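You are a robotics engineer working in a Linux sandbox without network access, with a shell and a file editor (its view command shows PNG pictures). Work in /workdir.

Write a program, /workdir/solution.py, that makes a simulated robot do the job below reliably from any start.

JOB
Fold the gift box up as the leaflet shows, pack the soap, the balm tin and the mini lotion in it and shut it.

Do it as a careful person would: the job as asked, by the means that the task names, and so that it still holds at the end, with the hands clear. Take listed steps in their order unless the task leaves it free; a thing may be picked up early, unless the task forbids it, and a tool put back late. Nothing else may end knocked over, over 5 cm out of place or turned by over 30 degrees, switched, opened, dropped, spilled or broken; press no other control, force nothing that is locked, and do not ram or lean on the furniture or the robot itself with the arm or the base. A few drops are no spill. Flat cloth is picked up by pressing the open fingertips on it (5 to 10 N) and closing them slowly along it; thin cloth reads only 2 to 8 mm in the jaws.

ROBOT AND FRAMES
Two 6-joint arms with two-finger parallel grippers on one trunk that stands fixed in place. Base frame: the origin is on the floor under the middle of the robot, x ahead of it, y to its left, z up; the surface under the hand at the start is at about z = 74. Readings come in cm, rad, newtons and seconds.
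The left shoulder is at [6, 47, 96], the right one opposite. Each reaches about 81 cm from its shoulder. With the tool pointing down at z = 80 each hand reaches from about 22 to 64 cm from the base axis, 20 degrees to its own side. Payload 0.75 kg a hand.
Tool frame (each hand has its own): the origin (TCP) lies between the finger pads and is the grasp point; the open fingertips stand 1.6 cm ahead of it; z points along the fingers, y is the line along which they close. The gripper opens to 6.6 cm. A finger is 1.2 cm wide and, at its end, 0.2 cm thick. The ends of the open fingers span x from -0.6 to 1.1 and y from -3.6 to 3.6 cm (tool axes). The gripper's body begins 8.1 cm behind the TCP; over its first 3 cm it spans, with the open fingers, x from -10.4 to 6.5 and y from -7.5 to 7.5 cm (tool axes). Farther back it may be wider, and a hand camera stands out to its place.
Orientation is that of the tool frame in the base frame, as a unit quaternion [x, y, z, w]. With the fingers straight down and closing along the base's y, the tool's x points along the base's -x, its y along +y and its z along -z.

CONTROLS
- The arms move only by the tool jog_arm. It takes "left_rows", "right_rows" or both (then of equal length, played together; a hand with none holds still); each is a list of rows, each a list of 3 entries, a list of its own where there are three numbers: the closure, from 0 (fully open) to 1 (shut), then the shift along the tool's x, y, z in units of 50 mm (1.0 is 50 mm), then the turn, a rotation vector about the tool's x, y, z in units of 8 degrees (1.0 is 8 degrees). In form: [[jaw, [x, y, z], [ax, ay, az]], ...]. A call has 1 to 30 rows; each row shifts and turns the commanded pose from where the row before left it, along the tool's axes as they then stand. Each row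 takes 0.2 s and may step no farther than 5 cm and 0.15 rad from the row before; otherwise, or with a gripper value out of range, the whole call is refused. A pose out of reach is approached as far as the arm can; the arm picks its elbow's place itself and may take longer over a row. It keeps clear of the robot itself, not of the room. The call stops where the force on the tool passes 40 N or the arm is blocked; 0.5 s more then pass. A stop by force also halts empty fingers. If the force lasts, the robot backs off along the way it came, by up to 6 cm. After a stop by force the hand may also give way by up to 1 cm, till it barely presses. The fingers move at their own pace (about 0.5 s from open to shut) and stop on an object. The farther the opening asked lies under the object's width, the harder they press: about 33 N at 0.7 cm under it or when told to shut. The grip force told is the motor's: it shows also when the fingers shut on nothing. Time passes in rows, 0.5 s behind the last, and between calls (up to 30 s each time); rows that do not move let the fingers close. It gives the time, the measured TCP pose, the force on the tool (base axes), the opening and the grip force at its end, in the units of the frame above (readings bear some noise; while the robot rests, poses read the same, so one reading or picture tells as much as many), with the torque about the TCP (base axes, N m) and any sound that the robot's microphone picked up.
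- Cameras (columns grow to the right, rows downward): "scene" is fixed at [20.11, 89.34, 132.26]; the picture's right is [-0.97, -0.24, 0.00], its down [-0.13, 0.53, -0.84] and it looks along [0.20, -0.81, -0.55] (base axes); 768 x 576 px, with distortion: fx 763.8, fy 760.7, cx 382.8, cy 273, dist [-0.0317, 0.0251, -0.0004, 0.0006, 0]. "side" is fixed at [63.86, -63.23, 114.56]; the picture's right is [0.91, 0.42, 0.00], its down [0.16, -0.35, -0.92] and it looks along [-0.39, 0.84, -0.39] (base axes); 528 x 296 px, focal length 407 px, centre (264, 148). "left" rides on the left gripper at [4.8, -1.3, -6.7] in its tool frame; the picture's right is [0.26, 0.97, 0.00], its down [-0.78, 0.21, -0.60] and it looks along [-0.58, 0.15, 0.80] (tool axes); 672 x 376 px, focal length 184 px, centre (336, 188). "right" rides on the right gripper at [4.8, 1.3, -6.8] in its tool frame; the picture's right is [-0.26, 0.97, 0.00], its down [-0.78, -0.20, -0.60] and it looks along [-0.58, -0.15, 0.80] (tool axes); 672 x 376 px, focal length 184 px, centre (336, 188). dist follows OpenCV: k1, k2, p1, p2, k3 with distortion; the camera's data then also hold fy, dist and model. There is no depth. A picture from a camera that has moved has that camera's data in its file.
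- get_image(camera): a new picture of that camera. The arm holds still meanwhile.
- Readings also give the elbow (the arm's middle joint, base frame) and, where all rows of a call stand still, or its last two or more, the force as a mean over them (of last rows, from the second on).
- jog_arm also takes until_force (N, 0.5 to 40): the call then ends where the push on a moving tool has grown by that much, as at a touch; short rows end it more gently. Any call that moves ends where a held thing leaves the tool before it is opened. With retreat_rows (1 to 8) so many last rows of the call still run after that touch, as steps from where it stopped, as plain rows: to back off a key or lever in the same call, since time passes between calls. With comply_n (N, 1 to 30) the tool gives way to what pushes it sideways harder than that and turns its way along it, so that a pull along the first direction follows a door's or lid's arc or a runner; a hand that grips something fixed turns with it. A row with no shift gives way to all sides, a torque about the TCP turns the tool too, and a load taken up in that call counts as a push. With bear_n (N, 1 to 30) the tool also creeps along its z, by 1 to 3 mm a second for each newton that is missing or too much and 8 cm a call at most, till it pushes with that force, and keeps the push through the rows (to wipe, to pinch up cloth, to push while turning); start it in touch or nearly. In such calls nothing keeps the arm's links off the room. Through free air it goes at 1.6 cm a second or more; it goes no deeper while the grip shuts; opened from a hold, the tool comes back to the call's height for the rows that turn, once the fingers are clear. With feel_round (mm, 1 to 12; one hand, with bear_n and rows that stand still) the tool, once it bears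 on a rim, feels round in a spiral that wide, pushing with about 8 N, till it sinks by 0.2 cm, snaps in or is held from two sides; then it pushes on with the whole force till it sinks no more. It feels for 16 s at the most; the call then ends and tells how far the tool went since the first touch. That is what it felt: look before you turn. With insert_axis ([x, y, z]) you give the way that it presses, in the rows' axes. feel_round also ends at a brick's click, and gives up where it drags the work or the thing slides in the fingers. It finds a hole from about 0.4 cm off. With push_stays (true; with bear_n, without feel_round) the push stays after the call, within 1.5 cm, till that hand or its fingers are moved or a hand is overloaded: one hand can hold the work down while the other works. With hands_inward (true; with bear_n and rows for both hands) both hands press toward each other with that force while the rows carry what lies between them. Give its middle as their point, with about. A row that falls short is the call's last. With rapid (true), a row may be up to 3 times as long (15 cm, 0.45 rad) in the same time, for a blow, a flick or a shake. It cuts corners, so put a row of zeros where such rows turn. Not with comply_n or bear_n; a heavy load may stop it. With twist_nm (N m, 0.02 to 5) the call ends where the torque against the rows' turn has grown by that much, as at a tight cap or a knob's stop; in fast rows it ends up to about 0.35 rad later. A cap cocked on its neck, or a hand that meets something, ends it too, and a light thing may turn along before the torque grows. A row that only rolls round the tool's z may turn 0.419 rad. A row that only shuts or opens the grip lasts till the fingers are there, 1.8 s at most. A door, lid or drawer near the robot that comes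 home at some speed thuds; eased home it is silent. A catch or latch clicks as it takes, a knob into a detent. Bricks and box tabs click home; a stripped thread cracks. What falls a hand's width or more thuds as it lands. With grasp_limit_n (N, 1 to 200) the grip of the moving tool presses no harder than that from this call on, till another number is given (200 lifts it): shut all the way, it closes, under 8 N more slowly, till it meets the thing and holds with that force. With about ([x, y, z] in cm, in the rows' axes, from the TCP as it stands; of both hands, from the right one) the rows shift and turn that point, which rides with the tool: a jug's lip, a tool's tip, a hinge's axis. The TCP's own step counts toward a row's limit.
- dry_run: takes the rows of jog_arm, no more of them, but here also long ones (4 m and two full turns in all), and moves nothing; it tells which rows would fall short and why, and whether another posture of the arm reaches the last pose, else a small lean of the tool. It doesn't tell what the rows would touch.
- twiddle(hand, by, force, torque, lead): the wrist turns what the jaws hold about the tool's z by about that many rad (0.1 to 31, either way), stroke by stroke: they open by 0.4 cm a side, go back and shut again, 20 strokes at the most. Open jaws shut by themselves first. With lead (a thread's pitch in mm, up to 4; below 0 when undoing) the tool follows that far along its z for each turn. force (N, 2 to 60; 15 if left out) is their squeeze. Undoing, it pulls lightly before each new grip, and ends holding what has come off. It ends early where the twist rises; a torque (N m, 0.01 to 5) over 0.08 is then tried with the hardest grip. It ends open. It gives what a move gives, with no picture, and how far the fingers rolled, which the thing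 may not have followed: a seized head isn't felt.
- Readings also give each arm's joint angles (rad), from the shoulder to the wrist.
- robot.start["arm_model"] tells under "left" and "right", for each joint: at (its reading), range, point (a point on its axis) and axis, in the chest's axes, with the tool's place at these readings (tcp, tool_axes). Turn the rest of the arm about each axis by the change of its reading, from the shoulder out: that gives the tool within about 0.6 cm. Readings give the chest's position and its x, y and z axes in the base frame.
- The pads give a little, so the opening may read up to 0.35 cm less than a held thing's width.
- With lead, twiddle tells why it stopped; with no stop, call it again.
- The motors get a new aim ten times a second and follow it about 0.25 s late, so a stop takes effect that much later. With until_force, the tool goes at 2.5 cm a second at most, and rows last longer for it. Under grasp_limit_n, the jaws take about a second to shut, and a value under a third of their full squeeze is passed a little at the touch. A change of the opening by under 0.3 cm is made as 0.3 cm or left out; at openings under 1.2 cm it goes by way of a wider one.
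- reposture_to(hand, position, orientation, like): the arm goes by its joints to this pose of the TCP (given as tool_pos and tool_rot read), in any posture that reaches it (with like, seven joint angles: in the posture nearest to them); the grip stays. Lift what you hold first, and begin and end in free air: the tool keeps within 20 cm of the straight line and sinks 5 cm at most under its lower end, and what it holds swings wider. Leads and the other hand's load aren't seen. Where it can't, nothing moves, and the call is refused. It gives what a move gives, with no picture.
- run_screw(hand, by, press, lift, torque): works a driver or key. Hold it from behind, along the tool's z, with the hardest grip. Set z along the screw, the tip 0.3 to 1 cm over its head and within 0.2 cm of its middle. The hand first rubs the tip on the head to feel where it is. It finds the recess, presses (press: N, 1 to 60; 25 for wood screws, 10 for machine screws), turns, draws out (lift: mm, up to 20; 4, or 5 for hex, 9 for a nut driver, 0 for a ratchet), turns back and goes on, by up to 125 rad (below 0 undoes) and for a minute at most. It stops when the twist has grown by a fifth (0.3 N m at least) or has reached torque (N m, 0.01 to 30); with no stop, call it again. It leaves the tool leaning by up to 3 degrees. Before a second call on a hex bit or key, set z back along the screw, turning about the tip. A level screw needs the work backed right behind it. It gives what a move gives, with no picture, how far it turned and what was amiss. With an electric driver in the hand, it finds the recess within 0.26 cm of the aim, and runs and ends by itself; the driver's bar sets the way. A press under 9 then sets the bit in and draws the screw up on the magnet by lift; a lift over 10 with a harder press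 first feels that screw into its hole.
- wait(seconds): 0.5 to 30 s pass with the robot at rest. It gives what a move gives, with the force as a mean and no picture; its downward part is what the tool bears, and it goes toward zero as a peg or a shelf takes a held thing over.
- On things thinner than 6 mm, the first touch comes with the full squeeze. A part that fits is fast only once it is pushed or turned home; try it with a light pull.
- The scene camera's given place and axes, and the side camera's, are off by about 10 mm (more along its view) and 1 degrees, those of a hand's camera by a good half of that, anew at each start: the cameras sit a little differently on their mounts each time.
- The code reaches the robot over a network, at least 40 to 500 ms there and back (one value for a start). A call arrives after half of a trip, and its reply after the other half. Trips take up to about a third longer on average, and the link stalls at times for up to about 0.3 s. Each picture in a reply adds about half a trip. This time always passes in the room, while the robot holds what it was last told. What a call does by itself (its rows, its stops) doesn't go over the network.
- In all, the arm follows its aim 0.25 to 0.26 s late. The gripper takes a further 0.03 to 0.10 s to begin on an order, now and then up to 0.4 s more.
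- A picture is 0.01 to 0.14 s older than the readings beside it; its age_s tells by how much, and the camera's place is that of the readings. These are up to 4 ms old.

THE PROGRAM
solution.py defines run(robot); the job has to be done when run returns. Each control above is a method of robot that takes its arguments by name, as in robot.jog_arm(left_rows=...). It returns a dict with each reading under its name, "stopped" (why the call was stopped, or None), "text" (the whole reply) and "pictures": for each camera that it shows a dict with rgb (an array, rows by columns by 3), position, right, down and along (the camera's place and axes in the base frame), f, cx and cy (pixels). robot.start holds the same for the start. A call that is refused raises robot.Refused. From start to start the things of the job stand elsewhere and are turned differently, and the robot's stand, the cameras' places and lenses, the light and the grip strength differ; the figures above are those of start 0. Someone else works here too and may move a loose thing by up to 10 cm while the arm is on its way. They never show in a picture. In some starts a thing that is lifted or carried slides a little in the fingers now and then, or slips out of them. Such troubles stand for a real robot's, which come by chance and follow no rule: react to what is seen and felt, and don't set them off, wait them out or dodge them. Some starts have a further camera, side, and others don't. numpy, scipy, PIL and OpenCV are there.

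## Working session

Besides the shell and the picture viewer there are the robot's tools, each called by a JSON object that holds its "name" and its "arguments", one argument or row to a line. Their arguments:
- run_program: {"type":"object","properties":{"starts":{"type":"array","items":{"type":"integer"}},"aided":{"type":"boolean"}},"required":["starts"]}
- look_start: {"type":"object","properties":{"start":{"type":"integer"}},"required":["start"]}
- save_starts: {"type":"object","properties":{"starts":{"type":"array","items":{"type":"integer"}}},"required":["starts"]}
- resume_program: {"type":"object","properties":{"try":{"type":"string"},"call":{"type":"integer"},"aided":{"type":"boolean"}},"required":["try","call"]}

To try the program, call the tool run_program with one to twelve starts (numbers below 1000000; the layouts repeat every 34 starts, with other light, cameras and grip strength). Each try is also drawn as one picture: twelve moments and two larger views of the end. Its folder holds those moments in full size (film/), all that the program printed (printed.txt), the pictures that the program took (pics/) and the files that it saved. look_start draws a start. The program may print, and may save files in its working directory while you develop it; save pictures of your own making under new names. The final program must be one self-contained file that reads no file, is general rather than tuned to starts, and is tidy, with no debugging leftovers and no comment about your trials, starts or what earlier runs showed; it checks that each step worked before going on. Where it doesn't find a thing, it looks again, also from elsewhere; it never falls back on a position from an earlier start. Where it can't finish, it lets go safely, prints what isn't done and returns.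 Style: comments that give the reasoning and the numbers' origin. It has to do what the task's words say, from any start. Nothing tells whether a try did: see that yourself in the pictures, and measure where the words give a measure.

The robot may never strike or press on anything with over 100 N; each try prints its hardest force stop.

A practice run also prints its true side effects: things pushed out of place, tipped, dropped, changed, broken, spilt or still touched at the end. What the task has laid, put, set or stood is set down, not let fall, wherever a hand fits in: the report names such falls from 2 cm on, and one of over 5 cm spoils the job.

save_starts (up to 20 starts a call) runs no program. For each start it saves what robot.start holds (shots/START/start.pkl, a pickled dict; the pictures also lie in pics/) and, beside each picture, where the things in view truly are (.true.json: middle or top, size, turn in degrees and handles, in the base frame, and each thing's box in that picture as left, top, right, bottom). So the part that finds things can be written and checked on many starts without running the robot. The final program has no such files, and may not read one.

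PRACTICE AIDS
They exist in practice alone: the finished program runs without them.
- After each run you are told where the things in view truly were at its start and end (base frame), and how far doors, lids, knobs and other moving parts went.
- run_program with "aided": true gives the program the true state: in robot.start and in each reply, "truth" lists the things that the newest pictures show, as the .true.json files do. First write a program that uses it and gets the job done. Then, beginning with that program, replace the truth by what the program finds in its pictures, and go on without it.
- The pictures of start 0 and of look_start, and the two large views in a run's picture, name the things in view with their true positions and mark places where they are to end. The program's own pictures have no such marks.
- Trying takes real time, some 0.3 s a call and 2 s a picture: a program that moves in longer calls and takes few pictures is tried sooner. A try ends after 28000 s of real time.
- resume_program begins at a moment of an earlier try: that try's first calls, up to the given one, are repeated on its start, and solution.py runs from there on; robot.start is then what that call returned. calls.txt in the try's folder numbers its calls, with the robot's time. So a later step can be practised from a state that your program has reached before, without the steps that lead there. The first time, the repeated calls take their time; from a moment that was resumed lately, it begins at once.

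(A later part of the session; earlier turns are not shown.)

```bash
cd /workdir; cat src/1_base.py; cat dev/mk; cat dev/debug.py
```

```text
"""Fold the gift box as its leaflet shows, pack the soap, the tin and the lotion, and shut the lid.

Units are cm, N and degrees; joint angles are in rad. Most moves are given in the box frame: origin on the table
under the middle of the box's floor, X along the front wall away from the robot, Y toward the lid, Z up.

Three facts shape the work:
- The hands are read some degrees off, so both arms are first calibrated against the blank's known outline.
- A crease gives elastically for about 12 degrees and then keeps only 0.55 to 0.6 of the angle it was held at,
  so whatever is to stand square is bent to about 145 degrees and held there for a while.
- The card is light and slides, so one hand holds it while the other folds.
"""
import itertools
import math

import cv2
import numpy as np
from scipy.spatial.transform import Rotation

TABLE = 74.0            # height of the table, from the task
BOARD = TABLE + 0.8     # top of the board that the goods lie on
EX, EY, EZ = np.eye(3)


class Stuck(Exception):
    """A step can't be done."""


class Bumped(Exception):
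    """A move was cut short: by force, by a slip, or at the end of an arm's reach."""


# ---------------------------------------------------------------------------------------------- geometry

def V(*numbers):
    return np.array(numbers, float)


def norm(v):
    return float(np.linalg.norm(v))


def unit(v):
    return np.asarray(v, float) / norm(v)


def cosd(angle):
    return math.cos(math.radians(angle))


def sind(angle):
    return math.sin(math.radians(angle))


def turn(rotvec):
    return cv2.Rodrigues(np.asarray(rotvec, float))[0]


def rot(axis, angle):
    return turn(unit(axis) * math.radians(angle))


def rz(angle):
    return rot(EZ, angle)


def frame(z, x):
    """The tool orientation whose fingers point along z and whose x lies nearest to the given one."""
    z = unit(z)
    x = unit(x - z * (x @ z))
    return np.column_stack([x, np.cross(z, x), z])


def lean(toward_x, toward_y, x=-EY):
    """Fingers down, the wrist leaning by these angles. By default the jaws close along X."""
    return frame(-V(math.tan(math.radians(toward_x)), math.tan(math.radians(toward_y)), 1), x)


DOWN = frame(-EZ, -EX)      # fingers straight down, jaws along Y
TIP = V(0.25, 0, 1.6)       # middle of the fingertips' edge in the tool frame, from the task
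OPEN = 6.6                  # the widest opening


def lowest_tip(R, side=None, opening=0.0):
    """The lower corner of a leaning fingertip, which is 1.2 wide: of the finger on the given side, if open."""
    y = 0 if side is None else np.sign(R[:, 1] @ side) * opening / 2
    return V(TIP[0] + 0.6 * np.clip(-5 * R[2, 0], -1, 1), y, TIP[2])


# -------------------------------------------------------------------------------------------- kinematics
# Lengths and axes are those of robot.start["arm_model"]; of the seven joints that are read, the third is fixed.

SHOULDER = {'left': V(6, 47, 96), 'right': V(6, -47, 96)}
JOINT_SIGNS = {'left': V(-1, 1, 1, -1, 1, -1), 'right': np.ones(6)}
UPPER_ARM, ELBOW_SKEW = math.hypot(30, 6), math.atan2(6, 30)
FOREARM, HAND = 30.0, 19.98
FLANGE = V([0, 0, 1], [0, 1, 0], [-1, 0, 0])


def joints(hand, reply):
    return V(*reply[hand + '_joint angles'])[[0, 1, 3, 4, 5, 6]] * JOINT_SIGNS[hand]


def forward(hand, q):
    """The TCP's place and orientation, and its Jacobian (shift over turn)."""
    shoulder = turn(EZ * q[0])
    elbow = SHOULDER[hand] + shoulder @ V(math.sin(q[1] + ELBOW_SKEW), 0, math.cos(q[1] + ELBOW_SKEW)) * UPPER_ARM
    fore = shoulder @ turn(EY * (q[1] + q[2] - math.pi / 2))
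    wrist = elbow + FOREARM * fore[:, 0]
    rolled = fore @ turn(EX * q[3])
    bent = rolled @ turn(EY * q[4])
    R = bent @ turn(EX * q[5]) @ FLANGE
    p = wrist + HAND * R[:, 2]
    axes = V(EZ, shoulder[:, 1], shoulder[:, 1], fore[:, 0], rolled[:, 1], bent[:, 0])
    points = V(SHOULDER[hand], SHOULDER[hand], elbow, wrist, wrist, wrist)
    return p, R, np.c_[np.cross(axes, p - points), axes].T


def inverse(hand, p, R):
    """The joints for a TCP pose, elbow up and wrist bent down; None if it is out of reach."""
    wrist = p - HAND * R[:, 2] - SHOULDER[hand]
    d = norm(wrist)
    if d > UPPER_ARM + FOREARM - 1e-3:
        return None
    q0 = math.atan2(wrist[1], wrist[0])
    q1 = math.acos(wrist[2] / d) - math.acos((UPPER_ARM**2 + d * d - FOREARM**2) / (2 * UPPER_ARM * d)) - ELBOW_SKEW
    q2 = math.pi - math.acos((UPPER_ARM**2 + FOREARM**2 - d * d) / (2 * UPPER_ARM * FOREARM)) + ELBOW_SKEW
    M = (turn(EZ * q0) @ turn(EY * (q1 + q2 - math.pi / 2))).T @ R @ FLANGE.T
    return V(q0, q1, q2, math.atan2(M[1, 0], -M[2, 0]), math.acos(np.clip(M[0, 0], -1, 1)),
             math.atan2(M[0, 1], M[0, 2]))


# ---------------------------------------------------------------------------------------------- the card
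# Measured on the flat blank, in the box frame. The ears hang on the side walls, the wings and the flap on the lid.

CARD = 0.27                         # thickness
HALF_X, HALF_Y = 8.65, 6.9          # the floor's creases
SIDE, EAR_Y = 4.76, 6.57            # height of a side wall; where its ears hinge
FRONT, TOP = 4.82, 0.68             # height of the front wall; width of its top
BACK, LID, WING_X = 4.81, 12.79, 8.17   # height of the back wall; depth and half width of the lid
SIDES = {'far': 1, 'near': -1}      # the sign of X


def cut_blank():
    """Per panel: its parent, a point of its crease, the axis that it folds up about, and its outline."""
    def both(points):
        return points + [(-x, y) for x, y in points[::-1]]

    panels = {
        'floor': (None, None, None, both([(HALF_X, -HALF_Y), (HALF_X, HALF_Y)])),
        'front_wall': ('floor', -EY * HALF_Y, -EX, both([(8.6, -6.9), (8.6, -11.72)])),
        'wall_top': ('front_wall', -EY * 11.72, -EX, both([(8.4, -11.72), (8.4, -12.4)])),
        'inner_wall': ('wall_top', -EY * 12.4, -EX, both([(8.35, -12.4), (8.05, -16.9)])),
        'back_wall': ('floor', EY * HALF_Y, EX, both([(8.5, 6.9), (8.5, 11.71)])),
        'lid': ('back_wall', EY * 11.71, EX, both([(WING_X, 11.71), (WING_X, 24.5)])),
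        'flap': ('lid', EY * 24.5, EX, both([(7.66, 24.5), (6.46, 28.34)]))}
    for end, s in SIDES.items():
        for name, parent, point, axis, outline in (
                ('side', 'floor', EX * s * HALF_X, -EY * s,
                 [(8.65, -6.57), (13.41, -6.57), (13.41, 6.57), (8.65, 6.57)]),
                ('front_ear', end + '_side', -EY * EAR_Y, -EX,
                 [(8.88, -6.57), (13.2, -6.57), (13.2, -10.7), (12.25, -12.45), (8.88, -12.45)]),
                ('back_ear', end + '_side', EY * EAR_Y, EX,
                 [(8.88, 6.57), (13.2, 6.57), (13.2, 10.2), (12.2, 12.05), (8.88, 12.05)]),
                ('wing', 'lid', EX * s * WING_X, -EY * s,
                 [(8.17, 12.36), (9.3, 12.7), (10.2, 13.55), (11.17, 14.88), (12.1, 16.7), (12.1, 22.27),
                  (8.17, 23.65)])):
            panels[f'{end}_{name}'] = (parent, point, axis, [(s * x, y) for x, y in outline])
    return {name: (*hinge, np.c_[outline, np.zeros(len(outline))]) for name, (*hinge, outline) in panels.items()}


PANELS = cut_blank()
CREASES = list(PANELS)[1:]


def hangs_on(panel, crease):
    return panel is not None and (panel == crease or hangs_on(PANELS[panel][0], crease))


def edges_of(outline):
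    """Start, end and outward normal of each edge of a convex outline."""
    for a, b in zip(outline, np.roll(outline, -1, 0)):
        out = np.cross(unit(b - a), EZ)
        yield a, b, out * np.sign(out @ (a - outline.mean(0)))


FENCES = [V(*[(*out, out @ a) for a, _, out in edges_of(outline)]) for *_, outline in PANELS.values()]


def within(k, points):
    """Which of these points of the flat blank lie on panel k."""
    return (points @ FENCES[k][:, :3].T < FENCES[k][:, 3]).all(1)


def sample_rims():
    """A point every 0.45 cm round each panel: its panel, its place, the edge's direction and outward normal."""
    rows = [(k, *(a + (b - a) * u), *unit(b - a), *out)
            for k, (*_, outline) in enumerate(PANELS.values()) for a, b, out in edges_of(outline)
            for n in [int(norm(b - a) / 0.45)] for u in (np.arange(n) + 0.5) / n]
    rows = V(*rows)
    return rows[:, 0].astype(int), rows[:, 1:4], rows[:, 4:7], rows[:, 7:]


OWNER, RIM, ALONG, OUTWARD = sample_rims()
IS_CUT = ~np.any([within(k, RIM + 0.03 * OUTWARD) for k in range(len(PANELS))], 0)     # else it is a crease
MOVES_WITH = np.array([[hangs_on(panel, crease) for crease in CREASES] for panel in PANELS])[OWNER]


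def fold_up(origin, B, angles):
    """Per panel the rotation and shift that take the flat blank's middle plane into the base frame."""
    poses = {'floor': (B, origin + B[:, 2] * CARD / 2)}
    for name, angle in zip(CREASES, angles):
        parent, point, axis, _ = PANELS[name]
        R, t = poses[parent]
        Q = rot(axis, angle)
        poses[name] = (R @ Q, t + R @ (point - Q @ point))
    return poses


def slabs(poses):
    """The corners of both faces of each panel."""
    return [np.r_[PANELS[name][3] - EZ * CARD / 2, PANELS[name][3] + EZ * CARD / 2] @ R.T + t
            for name, (R, t) in poses.items()]


#!/usr/bin/env python3
"""mk [final] [runs/X/wN.pkl] [stop=step] [extra.py]: build solution.py"""
import sys,glob,base64,os
os.chdir('/workdir'); s=''.join(open(f).read() for f in sorted(glob.glob('src/*.py')))
if 'final' not in sys.argv:
    s+=open('dev/debug.py').read()
    for a in sys.argv[1:]:
        if a.endswith('.pkl'): s=s.replace('RESUME = None','RESUME = %r'%base64.b64encode(open(a,'rb').read()).decode())
        if a.startswith('stop='): s=s.replace('STOP = None','STOP = %r'%a[5:])
        if a.endswith('.py'): s+=open(a).read()
open('solution.py','w').write(s); os.chdir('/tmp'); exec(compile(s,'solution.py','exec'),{})


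# ================================================================ development only
import sys, pickle, base64
np.set_printoptions(precision=2, suppress=True, linewidth=200)
_log = open('log.txt', 'w')
def log(*a): print(*a, file=_log, flush=True)
RESUME = None
D = dict(calls=0, T={}, t0=None, step=0, text='', t=0)
def _short(n): return 'gw' if n == 'far_wing' else ''.join(w[0] for w in n.split('_'))
_f = lambda v, d=1: ','.join(f'{x:.{d}f}' for x in v)
class Spy:
    def __init__(s, r): s.r, s.start, s.Refused = r, r.start, r.Refused; s.note(r.start)
    def note(s, r):
        D['t'] = r.get('t', D['t'])
        for t in D['T'].values(): t['old'] = 1
        for t in r.get('truth') or []:
            D['T'][t['name'].replace('gift box ', '').replace('right', 'far').replace('left', 'near').replace('lid wing', 'wing').replace('tuck ', '').replace('lid flap', 'flap').replace('balm ', '').replace('mini ', '').replace(' ', '_')] = dict(t)
    def __getattr__(s, n):
        def call(**k):
            r = getattr(s.r, n)(**k); D['calls'] += 1; s.note(r); D['last'] = r
            D['text'] += ' '.join(l for l in r['text'].split('\n') if l and not l.startswith(('t:', 't ', 'left_', 'right_', 'chest', 'left joints', 'right joints', 'stops so'))) if n != 'get_image' else ''
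            return r
        return call
def _truth(j):
    T = D['T']
    if 'gift_box' not in T: return ''
    b = T['gift_box']; e = V(*b['centre'][:2], b['yaw']) - V(*j.origin[:2], j.world.yaw)
    if D['t0'] is not None: e -= D['t0']
    return _f(e) + (f" T{b['tilt']}" if b['tilt'] else '') + ' ' + ' '.join(f"{_short(n)}={t['now']:.0f}" + '?' * t.get('old', 0) for n, t in sorted(T.items()) if 'now' in t and abs(t['now']) > 2.5)
def _who():
    f = sys._getframe(2); names = []
    while f and len(names) < 2:
        if f.f_code.co_name not in ('act', '<lambda>', '_go', '_look', '_repeat', 'repeat', 'fold'): names.append(f.f_code.co_name)
        f = f.f_back
    return '<'.join(names)
_go0, _look0, _repeat0, _fit0, _find0, _pg0 = Hands.go, Hands.look, Folder.repeat, World.fit, find_good, Job.pack_good
def _go(s, settle=False, **k):
    arms = [a for a in s.arms if a.rows]; who = _who(); goal = {a: a.meant for a in arms}; err = ''
    try: return _go0(s, settle, **k)
    except Bumped as e: err = f' BUMPED {e}'; raise
    finally:
        if arms and (err or D['text'] or settle and max(norm(a.pose(a.q)[0] - a.pose(goal[a])[0]) for a in arms) > 1.3 or not who.startswith(('over<', 'park', 'overlook', 'calibrate'))):
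            out = f"#{D['calls']} {who}"
            for a in arms:
                now = s.at(a, measured=True); p, R = a.pose(goal[a])
                out += f" {a.hand[0]} {_f(now)} e {_f(now - (p + R @ a.tip - s.origin) @ s.B)} F {_f(V(*D['last'][a.hand + '_contact_force']) @ s.B, 0)}" + (f" w{a.width:.2f}" if a.width < 6.4 else '')
            log(out, '|', _truth(s), D['text'][:300], err)
        D['text'] = ''
def _fit(w, cam, *a):
    ok = _fit0(w, cam, *a); D['fits'] = D.get('fits', '') + (cam['name'][0].upper() if ok else cam['name'][0] + '!'); return ok
_ex0 = World.explain
def _explain(w, cams, doubts, wide):
    pickle.dump(dict(x=w.x, P=w.P, mount=w.mount, doubts=doubts, wide=wide, T=D['T'], t0=D['t0'], cams=[{k: v for k, v in c.items() if k != 'tone'} for c in cams]), open(f"ex{D['calls']}.pkl", 'wb'))
    return _ex0(w, cams, doubts, wide)
World.explain = _explain
def _look(s, *a, **k):
    D['fits'] = ''
    try: _look0(s, *a, **k)
    finally:
        W = s.world; T = D['T']; bad = [f"{_short(n)}{W.angle(n) - T[n]['now']:+.0f}" for n in CREASES if n in T and not T[n].get('old') and abs(W.angle(n) - T[n]['now']) > 4]
        log(f"#{D['calls']} LOOK {D['fits']} at {_f((*s.origin[:2], W.yaw))}", ' '.join(f'{_short(n)}={W.angle(n):.0f}' for n in (s.doubts or CREASES) if s.doubts or abs(W.angle(n)) > 2.5), 'OFF ' + ' '.join(bad) if bad else '', '|', _truth(s))
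def _findgood(cam, name, around, span, *a):
    r = _find0(cam, name, around, span, *a); t = D['T'].get(name)
    if span != 2 or r is None: log(f"#{D['calls']} FIND {name} {cam['name']} span {span} z {around[2]:.1f}", 'none' if r is None else f'{_f(r[0])} yaw {r[1]:.0f}', f"| {_f(V(*t['centre']) - V(*(D['t0'][:2] if D['t0'] is not None else (0, 0)), 0))} yaw {t['yaw']} T{t.get('tilt')}{'?' * t.get('old', 0)}" if t else '')
    return r
def _save(j, tag, more=None):
    W = j.world
    pickle.dump(dict(x=W.x, P=W.P, mount=W.mount, cal=W.calibrating, arms=[{k: v for k, v in a.__dict__.items() if k != 'world'} for a in j.arms], origin=j.origin, B=j.B,
                     pinch=j.pinching and j.pinching.hand, attrs={k: v for k, v in j.__dict__.items() if k not in ('robot', 'world', 'left', 'right', 'arms', 'pinching')}, D={k: v for k, v in D.items() if k != 'last'}, more=more), open(f"{tag}{D['calls']}.pkl", 'wb'))
def _repeat(s, what, tries, done, act):
    def act2(): _save(s, 'w'); log(f"-- #{D['calls']} t={D['t']:.0f} try: {what}"); return act()
    return _repeat0(s, what, tries, done, act2)
def _pg(s, name):
    if D.get('skip') and name != D['skip']: return
    D['skip'] = name; _save(s, 'w'); D['skip'] = None; log(f"-- #{D['calls']} t={D['t']:.0f} pack {name}"); return _pg0(s, name)
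_pic0 = Hands.picture
def _pic(s, name):
    cam = _pic0(s, name)
    if s.STEPS[D['step']] == 'pack': pickle.dump(dict(cam={k: v for k, v in cam.items() if k != 'tone'}, T={n: D['T'].get(n) for n in GOODS}, t0=D['t0']), open(f"g{D['calls']}.pkl", 'wb'))
    return cam
Hands.picture = _pic
Hands.go, Hands.look, Folder.repeat, World.fit, find_good, Job.pack_good = _go, _look, _repeat, _fit, _findgood, _pg
STOP = None
def run(robot):
    import traceback
    if RESUME:
        S = pickle.loads(base64.b64decode(RESUME)); D.update(S['D']); robot = Spy(robot)
        job = Job.__new__(Job); W = job.world = World.__new__(World); W.x, W.P, W.mount, W.calibrating = S['x'], S['P'], S['mount'], S['cal']
        job.robot, job.origin, job.B = robot, S['origin'], S['B']; job.left, job.right = job.arms = [Arm.__new__(Arm), Arm.__new__(Arm)]
        for a, d in zip(job.arms, S['arms']): a.__dict__.update(d, world=W)
        job.clicks = 0; job.__dict__.update(S['attrs']); job.pinching = S['pinch'] and getattr(job, S['pinch'])
    else:
        robot = Spy(robot); job = Job(robot)
    for k, step in list(enumerate(job.STEPS))[D['step']:]:
        if step == STOP: break
        D['step'] = k; _save(job, 'w'); log(f"== #{D['calls']} t={D['t']:.0f} {step}")
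        try:
            getattr(job, step)()
            if step == 'survey':
                x = job.world.x
                if 'gift_box' in D['T']: D['t0'] = V(*D['T']['gift_box']['centre'][:2], 0) - V(*job.origin[:2], 0)
                log('cal', D['fits'], np.degrees(x[:6]).round(1), np.degrees(x[15:21]).round(1), D['t0'], _f((*job.origin[:2], job.world.yaw)))
        except (Stuck, Bumped, robot.Refused) as trouble:
            log('STOPPED', step, repr(trouble), [f'{f.name}:{f.lineno}' for f in traceback.extract_tb(trouble.__traceback__)][-4:]); job.let_go(); print('stopped at', step, trouble); return
    log('FINISHED', f"t={D['t']:.0f}", _truth(job)); print('finished')
```

```bash
cd /workdir; cat src/3_moving.py
```

```text
# ------------------------------------------------------------------------------------------------ moving

class Arm:
    """Turns true poses and wished-for forces into rows for jog_arm.

    The joints are springs with friction. Each is commanded beyond its goal: by its sag, by its friction in the
    direction it last moved, by what it missed at its last rest in free air, and by the twist that makes the force.
    """
    FRICTION = V(0.0028, 0.013, 0.007, 0.0045, 0.003, 0.0055)       # rad, from the lag of the joint readings
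    STIFFNESS = V(88, 250, 220, 50, 80, 15)                         # N m per rad, from their lag under load
    SHOULDER_END = 1.21                                             # rad, just short of the second joint's range

    def __init__(self, hand, reply, world):
        self.hand, self.world = hand, world
        self.tip, self.missed = TIP, np.zeros(6)
        self.read(reply)
        self.opening = min(self.width, OPEN)
        self.restart(self.q + self.sag(self.q))

    def read(self, reply):
        self.q, self.width = joints(self.hand, reply), reply[self.hand + '_gripper_width']

    def restart(self, command):
        """Drop what is queued and go on from where the arm is, with this as the robot's present command."""
        self.rows, self.play, self.force = [], np.zeros(6), np.zeros(3)
        self.meant, self.command, self.sent = self.q, command, command

    def sag(self, q):
        """Gravity's share of the lag; at the shoulder it grows as the upper arm leans out."""
        return self.missed + V(0, -0.0062 - 0.028 * math.sin(q[1] + ELBOW_SKEW), -0.0065, 0, -0.003, 0)

    def errors(self):
        i = World.AT[self.hand]
        return self.world.x[i:i + 6], self.world.x[i + 6:i + 9]

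    def pose(self, q):
        """The TCP's true place and orientation at these joint readings."""
        offsets, shift = self.errors()
        p, R, _ = forward(self.hand, q + offsets)
        return p + shift, R

    def solve(self, point, R, tip=TIP):
        offsets, shift = self.errors()
        q = inverse(self.hand, point - R @ tip - shift, R)
        if q is None:
            raise Bumped(f'the {self.hand} hand falls short')
        return q - offsets

    def reaches(self, point, R):
        """With room to spare to the ends of the joints' ranges, and with the wrist not straight."""
        try:
            q = self.solve(point, R)
        except Bumped:
            return False
        return q[1] < 1.18 and q[2] < 2.85 and 0.3 < q[4] < 2.05 and abs(q[[3, 5]]).max() < 2.8

    def aim(self, q):
        """Queue the rows to the joints q, each with the command that it leaves."""
        self.play = np.clip(self.play + (q - self.meant) / 0.002, -1, 1)
        _, R, J = forward(self.hand, q)
        free = q + self.sag(q) + self.FRICTION * self.play
        twist = J.T @ np.r_[self.force, np.cross(R @ self.tip, self.force)] / 100 / self.STIFFNESS
        if twist[1] > 0:        # far out, the arm presses only as hard as the shoulder's range allows
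            twist *= np.clip((self.SHOULDER_END - free[1]) / twist[1], 0, 1)
        for n in itertools.count(1):
            commands = np.linspace(self.command, free + twist, n + 1)
            poses = [forward(self.hand, command) for command in commands]
            steps = V(*[((p1 - p0) @ R0, Rotation.from_matrix(R0.T @ R1).as_rotvec())
                        for (p0, R0, _), (p1, R1, _) in zip(poses, poses[1:])])
            if (np.linalg.norm(steps, axis=2) < (4.9, 0.148)).all():        # a row's limits are 5 cm and 0.15 rad
                break
        self.meant, self.command = q, commands[-1]
        self.rows += [([self.closure(), (shift / 5).tolist(), (np.degrees(w) / 8).tolist()], command)
                      for (shift, w), command in zip(steps, commands[1:])]

    def closure(self):
        return float(np.clip(1 - self.opening / OPEN, 0, 1))

    def take(self, n):
        """The next n rows off the queue, filled up with rows that stand still."""
        rows = []
        for row, self.sent in self.rows[:n]:
            rows.append(row)
        del self.rows[:n]
        return rows + (n - len(rows)) * [[self.closure(), [0, 0, 0], [0, 0, 0]]]

    def line(self, point, R, tip, force, opening=None, n=None, step=2.5):
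        """Straight to the point, with the orientation, the force and the opening blended along the way."""
        p, R0 = self.pose(self.meant)
        start, force0, opening0, self.tip = p + R0 @ tip, self.force, self.opening, tip
        w = Rotation.from_matrix(R0.T @ R).as_rotvec()
        n = n or max(1, math.ceil(max(norm(point - start) / step, norm(w) / 0.13, norm(force - force0) / 5)))
        for u in np.arange(1, n + 1) / n:
            self.force = force0 + (force - force0) * u
            self.opening = opening0 if opening is None else opening0 + (opening - opening0) * u
            self.aim(self.solve(start + (point - start) * u, R0 @ turn(w * u), tip))

    def travel(self, point, R, tip=TIP, opening=None):
        """By the joints, so that the wrist never winds up, but not sinking under the straight line."""
        q0, q1 = self.meant, self.solve(point, R, tip)
        p, R0 = self.pose(q0)
        start, self.tip, self.force = p + R0 @ tip, tip, np.zeros(3)
        self.opening = self.opening if opening is None else opening
        n = int(max(norm(point - start) / 4, abs(q1 - q0).max() / 0.14)) + 1
        for u in np.arange(1, n + 1) / n:
            q = q0 + (q1 - q0) * u
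            p, R = self.pose(q)
            sunk = (start + (point - start) * u - p - R @ tip)[2]
            q[1] -= max(sunk, 0) / norm((p - SHOULDER[self.hand])[:2])
            self.aim(q)

    def settle(self):
        """At rest in free air, what is left of the error is taken off all later commands."""
        if norm(self.pose(self.q)[0] - self.pose(self.meant)[0]) > 2.2:     # more than sag and friction explain
            raise Bumped(f'the {self.hand} hand is held up')
        self.missed += (self.meant - self.q) * np.where(abs(self.play) > 0.9, 1, 0.5)


class Hands:
    """Both arms and the cameras. Points, orientations and forces are in the box frame (origin, axes B)."""

    def __init__(self, robot):
        self.robot, self.world = robot, World(robot.start)
        self.left, self.right = self.arms = [Arm(hand, robot.start, self.world) for hand in SHOULDER]
        self.origin, self.B = self.world.box()
        self.pinching = None        # the arm that has the box by a wall
        self.doubts = {}            # the creases being worked, each with the range that it may stand in
        self.clicks = 0             # of tabs going home, as heard so far

    def base(self, point):
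        return self.origin + self.B @ point

    def local(self, point):
        return (point - self.origin) @ self.B

    def at(self, arm, tip=None, measured=False):
        """Where a point of the tool is meant to be once the queued rows have run, or where it is now."""
        p, R = arm.pose(arm.q if measured else arm.meant)
        return self.local(p + R @ (arm.tip if tip is None else tip))

    def attitude(self, arm):
        return self.B.T @ arm.pose(arm.meant)[1]

    def to(self, arm, point=None, R=None, tip=None, force=(0, 0, 0), **how):
        """Queue a straight move; what is left out stays as it is, but for the force."""
        tip = arm.tip if tip is None else tip
        arm.line(self.base(self.at(arm, tip) if point is None else point),
                 self.B @ (self.attitude(arm) if R is None else R), tip, self.B @ force, **how)

    def go(self, settle=False, **options):
        """Play the queued rows of both arms together."""
        moving = [arm for arm in self.arms if arm.rows]
        while any(arm.rows for arm in moving):
            n = min(30, max(len(arm.rows) for arm in moving))
            reply = self.robot.jog_arm(**{arm.hand + '_rows': arm.take(n) for arm in moving}, **options)
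            self.clicks += reply['text'].count('click')
            for arm in self.arms:
                arm.read(reply)
                if reply['stopped']:        # the robot then takes the measured poses of both arms as its commands
                    arm.restart(arm.q)
            if reply['stopped'] or 'out of reach' in reply['text']:
                raise Bumped(reply['stopped'] or 'out of reach')
        for arm in moving * settle:
            arm.settle()

    def up(self, arm, z=9):
        """Queue a lift to the height z, drawing in if need be. A push is eased off first, or it drags the card."""
        if arm.force.any():
            self.to(arm, tip=TIP)
            self.to(arm, self.at(arm) + EZ * 0.4, n=2)
        point, R = self.at(arm, TIP), self.B @ self.attitude(arm)
        if point[2] < z:
            point[2] = z
            wrist = self.base(point) - R @ (TIP + HAND * EZ) - SHOULDER[arm.hand]
            spare = math.sqrt(59**2 - wrist[2]**2) - norm(wrist[:2])        # the arm is 60.6 long up to the wrist
            self.to(arm, point + min(spare, 0) * unit(wrist * (1, 1, 0)) @ self.B, tip=TIP)

    def over(self, arm, point, R, tip=TIP, opening=None, z=9):
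        """Go to a point from above, by way of the height z; the last 1.5 cm with the error just measured."""
        self.up(arm, z)
        x, y, _ = self.at(arm, TIP)
        if arm is self.left and x * point[0] < -9 and min(y, point[1]) < 4:
            arm.travel(self.base((0, 6, z)), self.B @ R, tip, opening)      # round the right hand
        arm.travel(self.base((*point[:2], max(z, point[2] + 1.5))), self.B @ R, tip, opening)
        for above in (1.5, 0):
            self.to(arm, point + EZ * above)
            self.go(settle=True)

    def hold(self, arm, x, y, R, force):
        """Press the card on the table with the shut fingers, unless they do so already."""
        if not arm.force.any() or norm(self.at(arm)[:2] - (x, y)) > 1.5:
            self.over(arm, (x, y, 1.1), R, lowest_tip(R), 0)
            self.to(arm, (x, y, CARD), force=-EZ * force)
            self.go()

    def release(self, arm, opening=2.6, z=9, back=5):
        """Queue: open the fingers a little and draw them out along their own length."""
        self.to(arm, opening=max(opening, arm.opening), n=3)
        self.to(arm, self.at(arm) - back * self.attitude(arm)[:, 2])
        self.up(arm, z)
        if arm is self.pinching:
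            self.pinching = None
            self.world.moved(1, 3)
            self.origin, self.B = self.world.box()

    def park(self, arm, z=12):
        """Up and aside, out of the other hand's way and the scene camera's view of the box."""
        self.up(arm, z)
        arm.travel(V(32, 40 if arm is self.left else -22, 98), DOWN)
        self.go(settle=True)

    def let_go(self):
        """After a mishap: the hands open and leave, the left one, which works on top, first."""
        for arm in self.arms:
            arm.restart(arm.sent)
        for arm, z in zip(self.arms, (20, 12)):
            for _ in range(3):
                try:
                    self.to(arm, opening=min(arm.width + 1.5, OPEN), n=3)
                    self.go(grasp_limit_n=200)
                    self.release(arm, z=z, back=5 * (self.at(arm)[2] < z))
                    self.go()
                    arm.missed = np.zeros(6)
                    arm.restart(arm.q + arm.sag(arm.q))     # in free air, the readings tell the command
                    break
                except Bumped:
                    arm.restart(arm.sent)

    # ---------------------------------------------------------------------------------------------- looking

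    def picture(self, name):
        reply = self.robot.get_image(camera=name)
        for arm in self.arms:
            arm.read(reply)
        return self.world.view(name, reply)

    def overlook(self, x=0):
        """The left hand high over the box, from where it sees all of it."""
        self.up(self.left, 22)
        self.left.travel(self.origin + rz(self.world.yaw) @ V(x, 12, 25), rz(self.world.yaw) @ lean(0, 22), TIP, OPEN)
        self.go(settle=True)

    def look(self, cm=0.5, degrees=2):
        """Fit the model to new pictures, given how far the box may have moved.

        If nothing fits, the box may have been moved by someone: the hands clear the view and it is searched for.
        """
        world, holding = self.world, self.pinching or any(arm.force.any() for arm in self.arms)
        for aside in (None, 0, -8, 6):
            if aside is not None:
                self.let_go()
                self.park(self.right)
                self.overlook(aside)
            cams = [self.picture('scene'), self.picture('left')]
            world.moved(cm, degrees, held=self.pinching is not None)
            wide = aside is not None and any(world.find_box(cam, 15, 45) for cam in cams) or cm > 1
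            if world.explain(cams, self.doubts, wide):
                self.origin, self.B = world.box()
                if holding and aside is not None:
                    raise Bumped('the hands had to let go')
                return
        raise Stuck('the box is not to be seen')

    # Fingertip places, leans and headings that spread over the postures used later, clear of all that is on the table.
    SURVEY = {
        'left': [(40, 20, 90, 0, 0, 180), (44, 16, 82, 10, 25, 270), (32, 14, 84, -7, 36, 270),
                 (34, 20, 81, 0, 30, 180), (38, 30, 84, 0, 20, 90), (48, 18, 84, -15, -10, 20),
                 (42, 32, 82, 15, -10, 90), (48, 24, 82, -20, 0, 180)],
        'right': [(36, 0, 90, 0, -15, 180), (40, 8, 82, -25, -30, 200), (38, 10, 82, -15, -42, 270),
                  (42, 6, 86, -5, -40, 270), (30, 4, 81, 12, -25, 270), (36, 6, 84, -15, -25, 100),
                  (40, 4, 84, -30, -10, 180), (32, 8, 82, 0, -35, 180)]}

    def calibrate(self, arm):
        """Look at the flat blank from each survey pose, and tell whether most of the pictures fitted."""
        good = 0
        for x, y, z, lean_x, lean_y, heading in self.SURVEY[arm.hand]:
            arm.travel(V(x, y, z), lean(lean_x, lean_y, rz(heading) @ EX), TIP, OPEN)
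            self.go(settle=True)
            good += self.world.fit(self.picture(arm.hand), World.WIDE[0 if good < 3 else 3:])
        self.park(arm)
        return good >= 6

    def survey(self):
        """Find the blank and learn the errors of arms and cameras; anew if it hasn't lain still meanwhile."""
        world = self.world
        self.park(self.right)
        self.park(self.left)
        for first in ('scene', 'scene', 'left', 'scene'):
            world.forget()
            cam = self.picture(first)
            if not (world.find_box(cam, 35, 180) and world.fit(cam, World.WIDE[1:])):
                continue
            self.origin, self.B = world.box()
            if all(self.calibrate(arm) for arm in self.arms) and world.fit(self.picture('scene')):
                world.calibrating = False
                self.origin, self.B = world.box()
                return
        raise Stuck('the blank is not to be seen')
```

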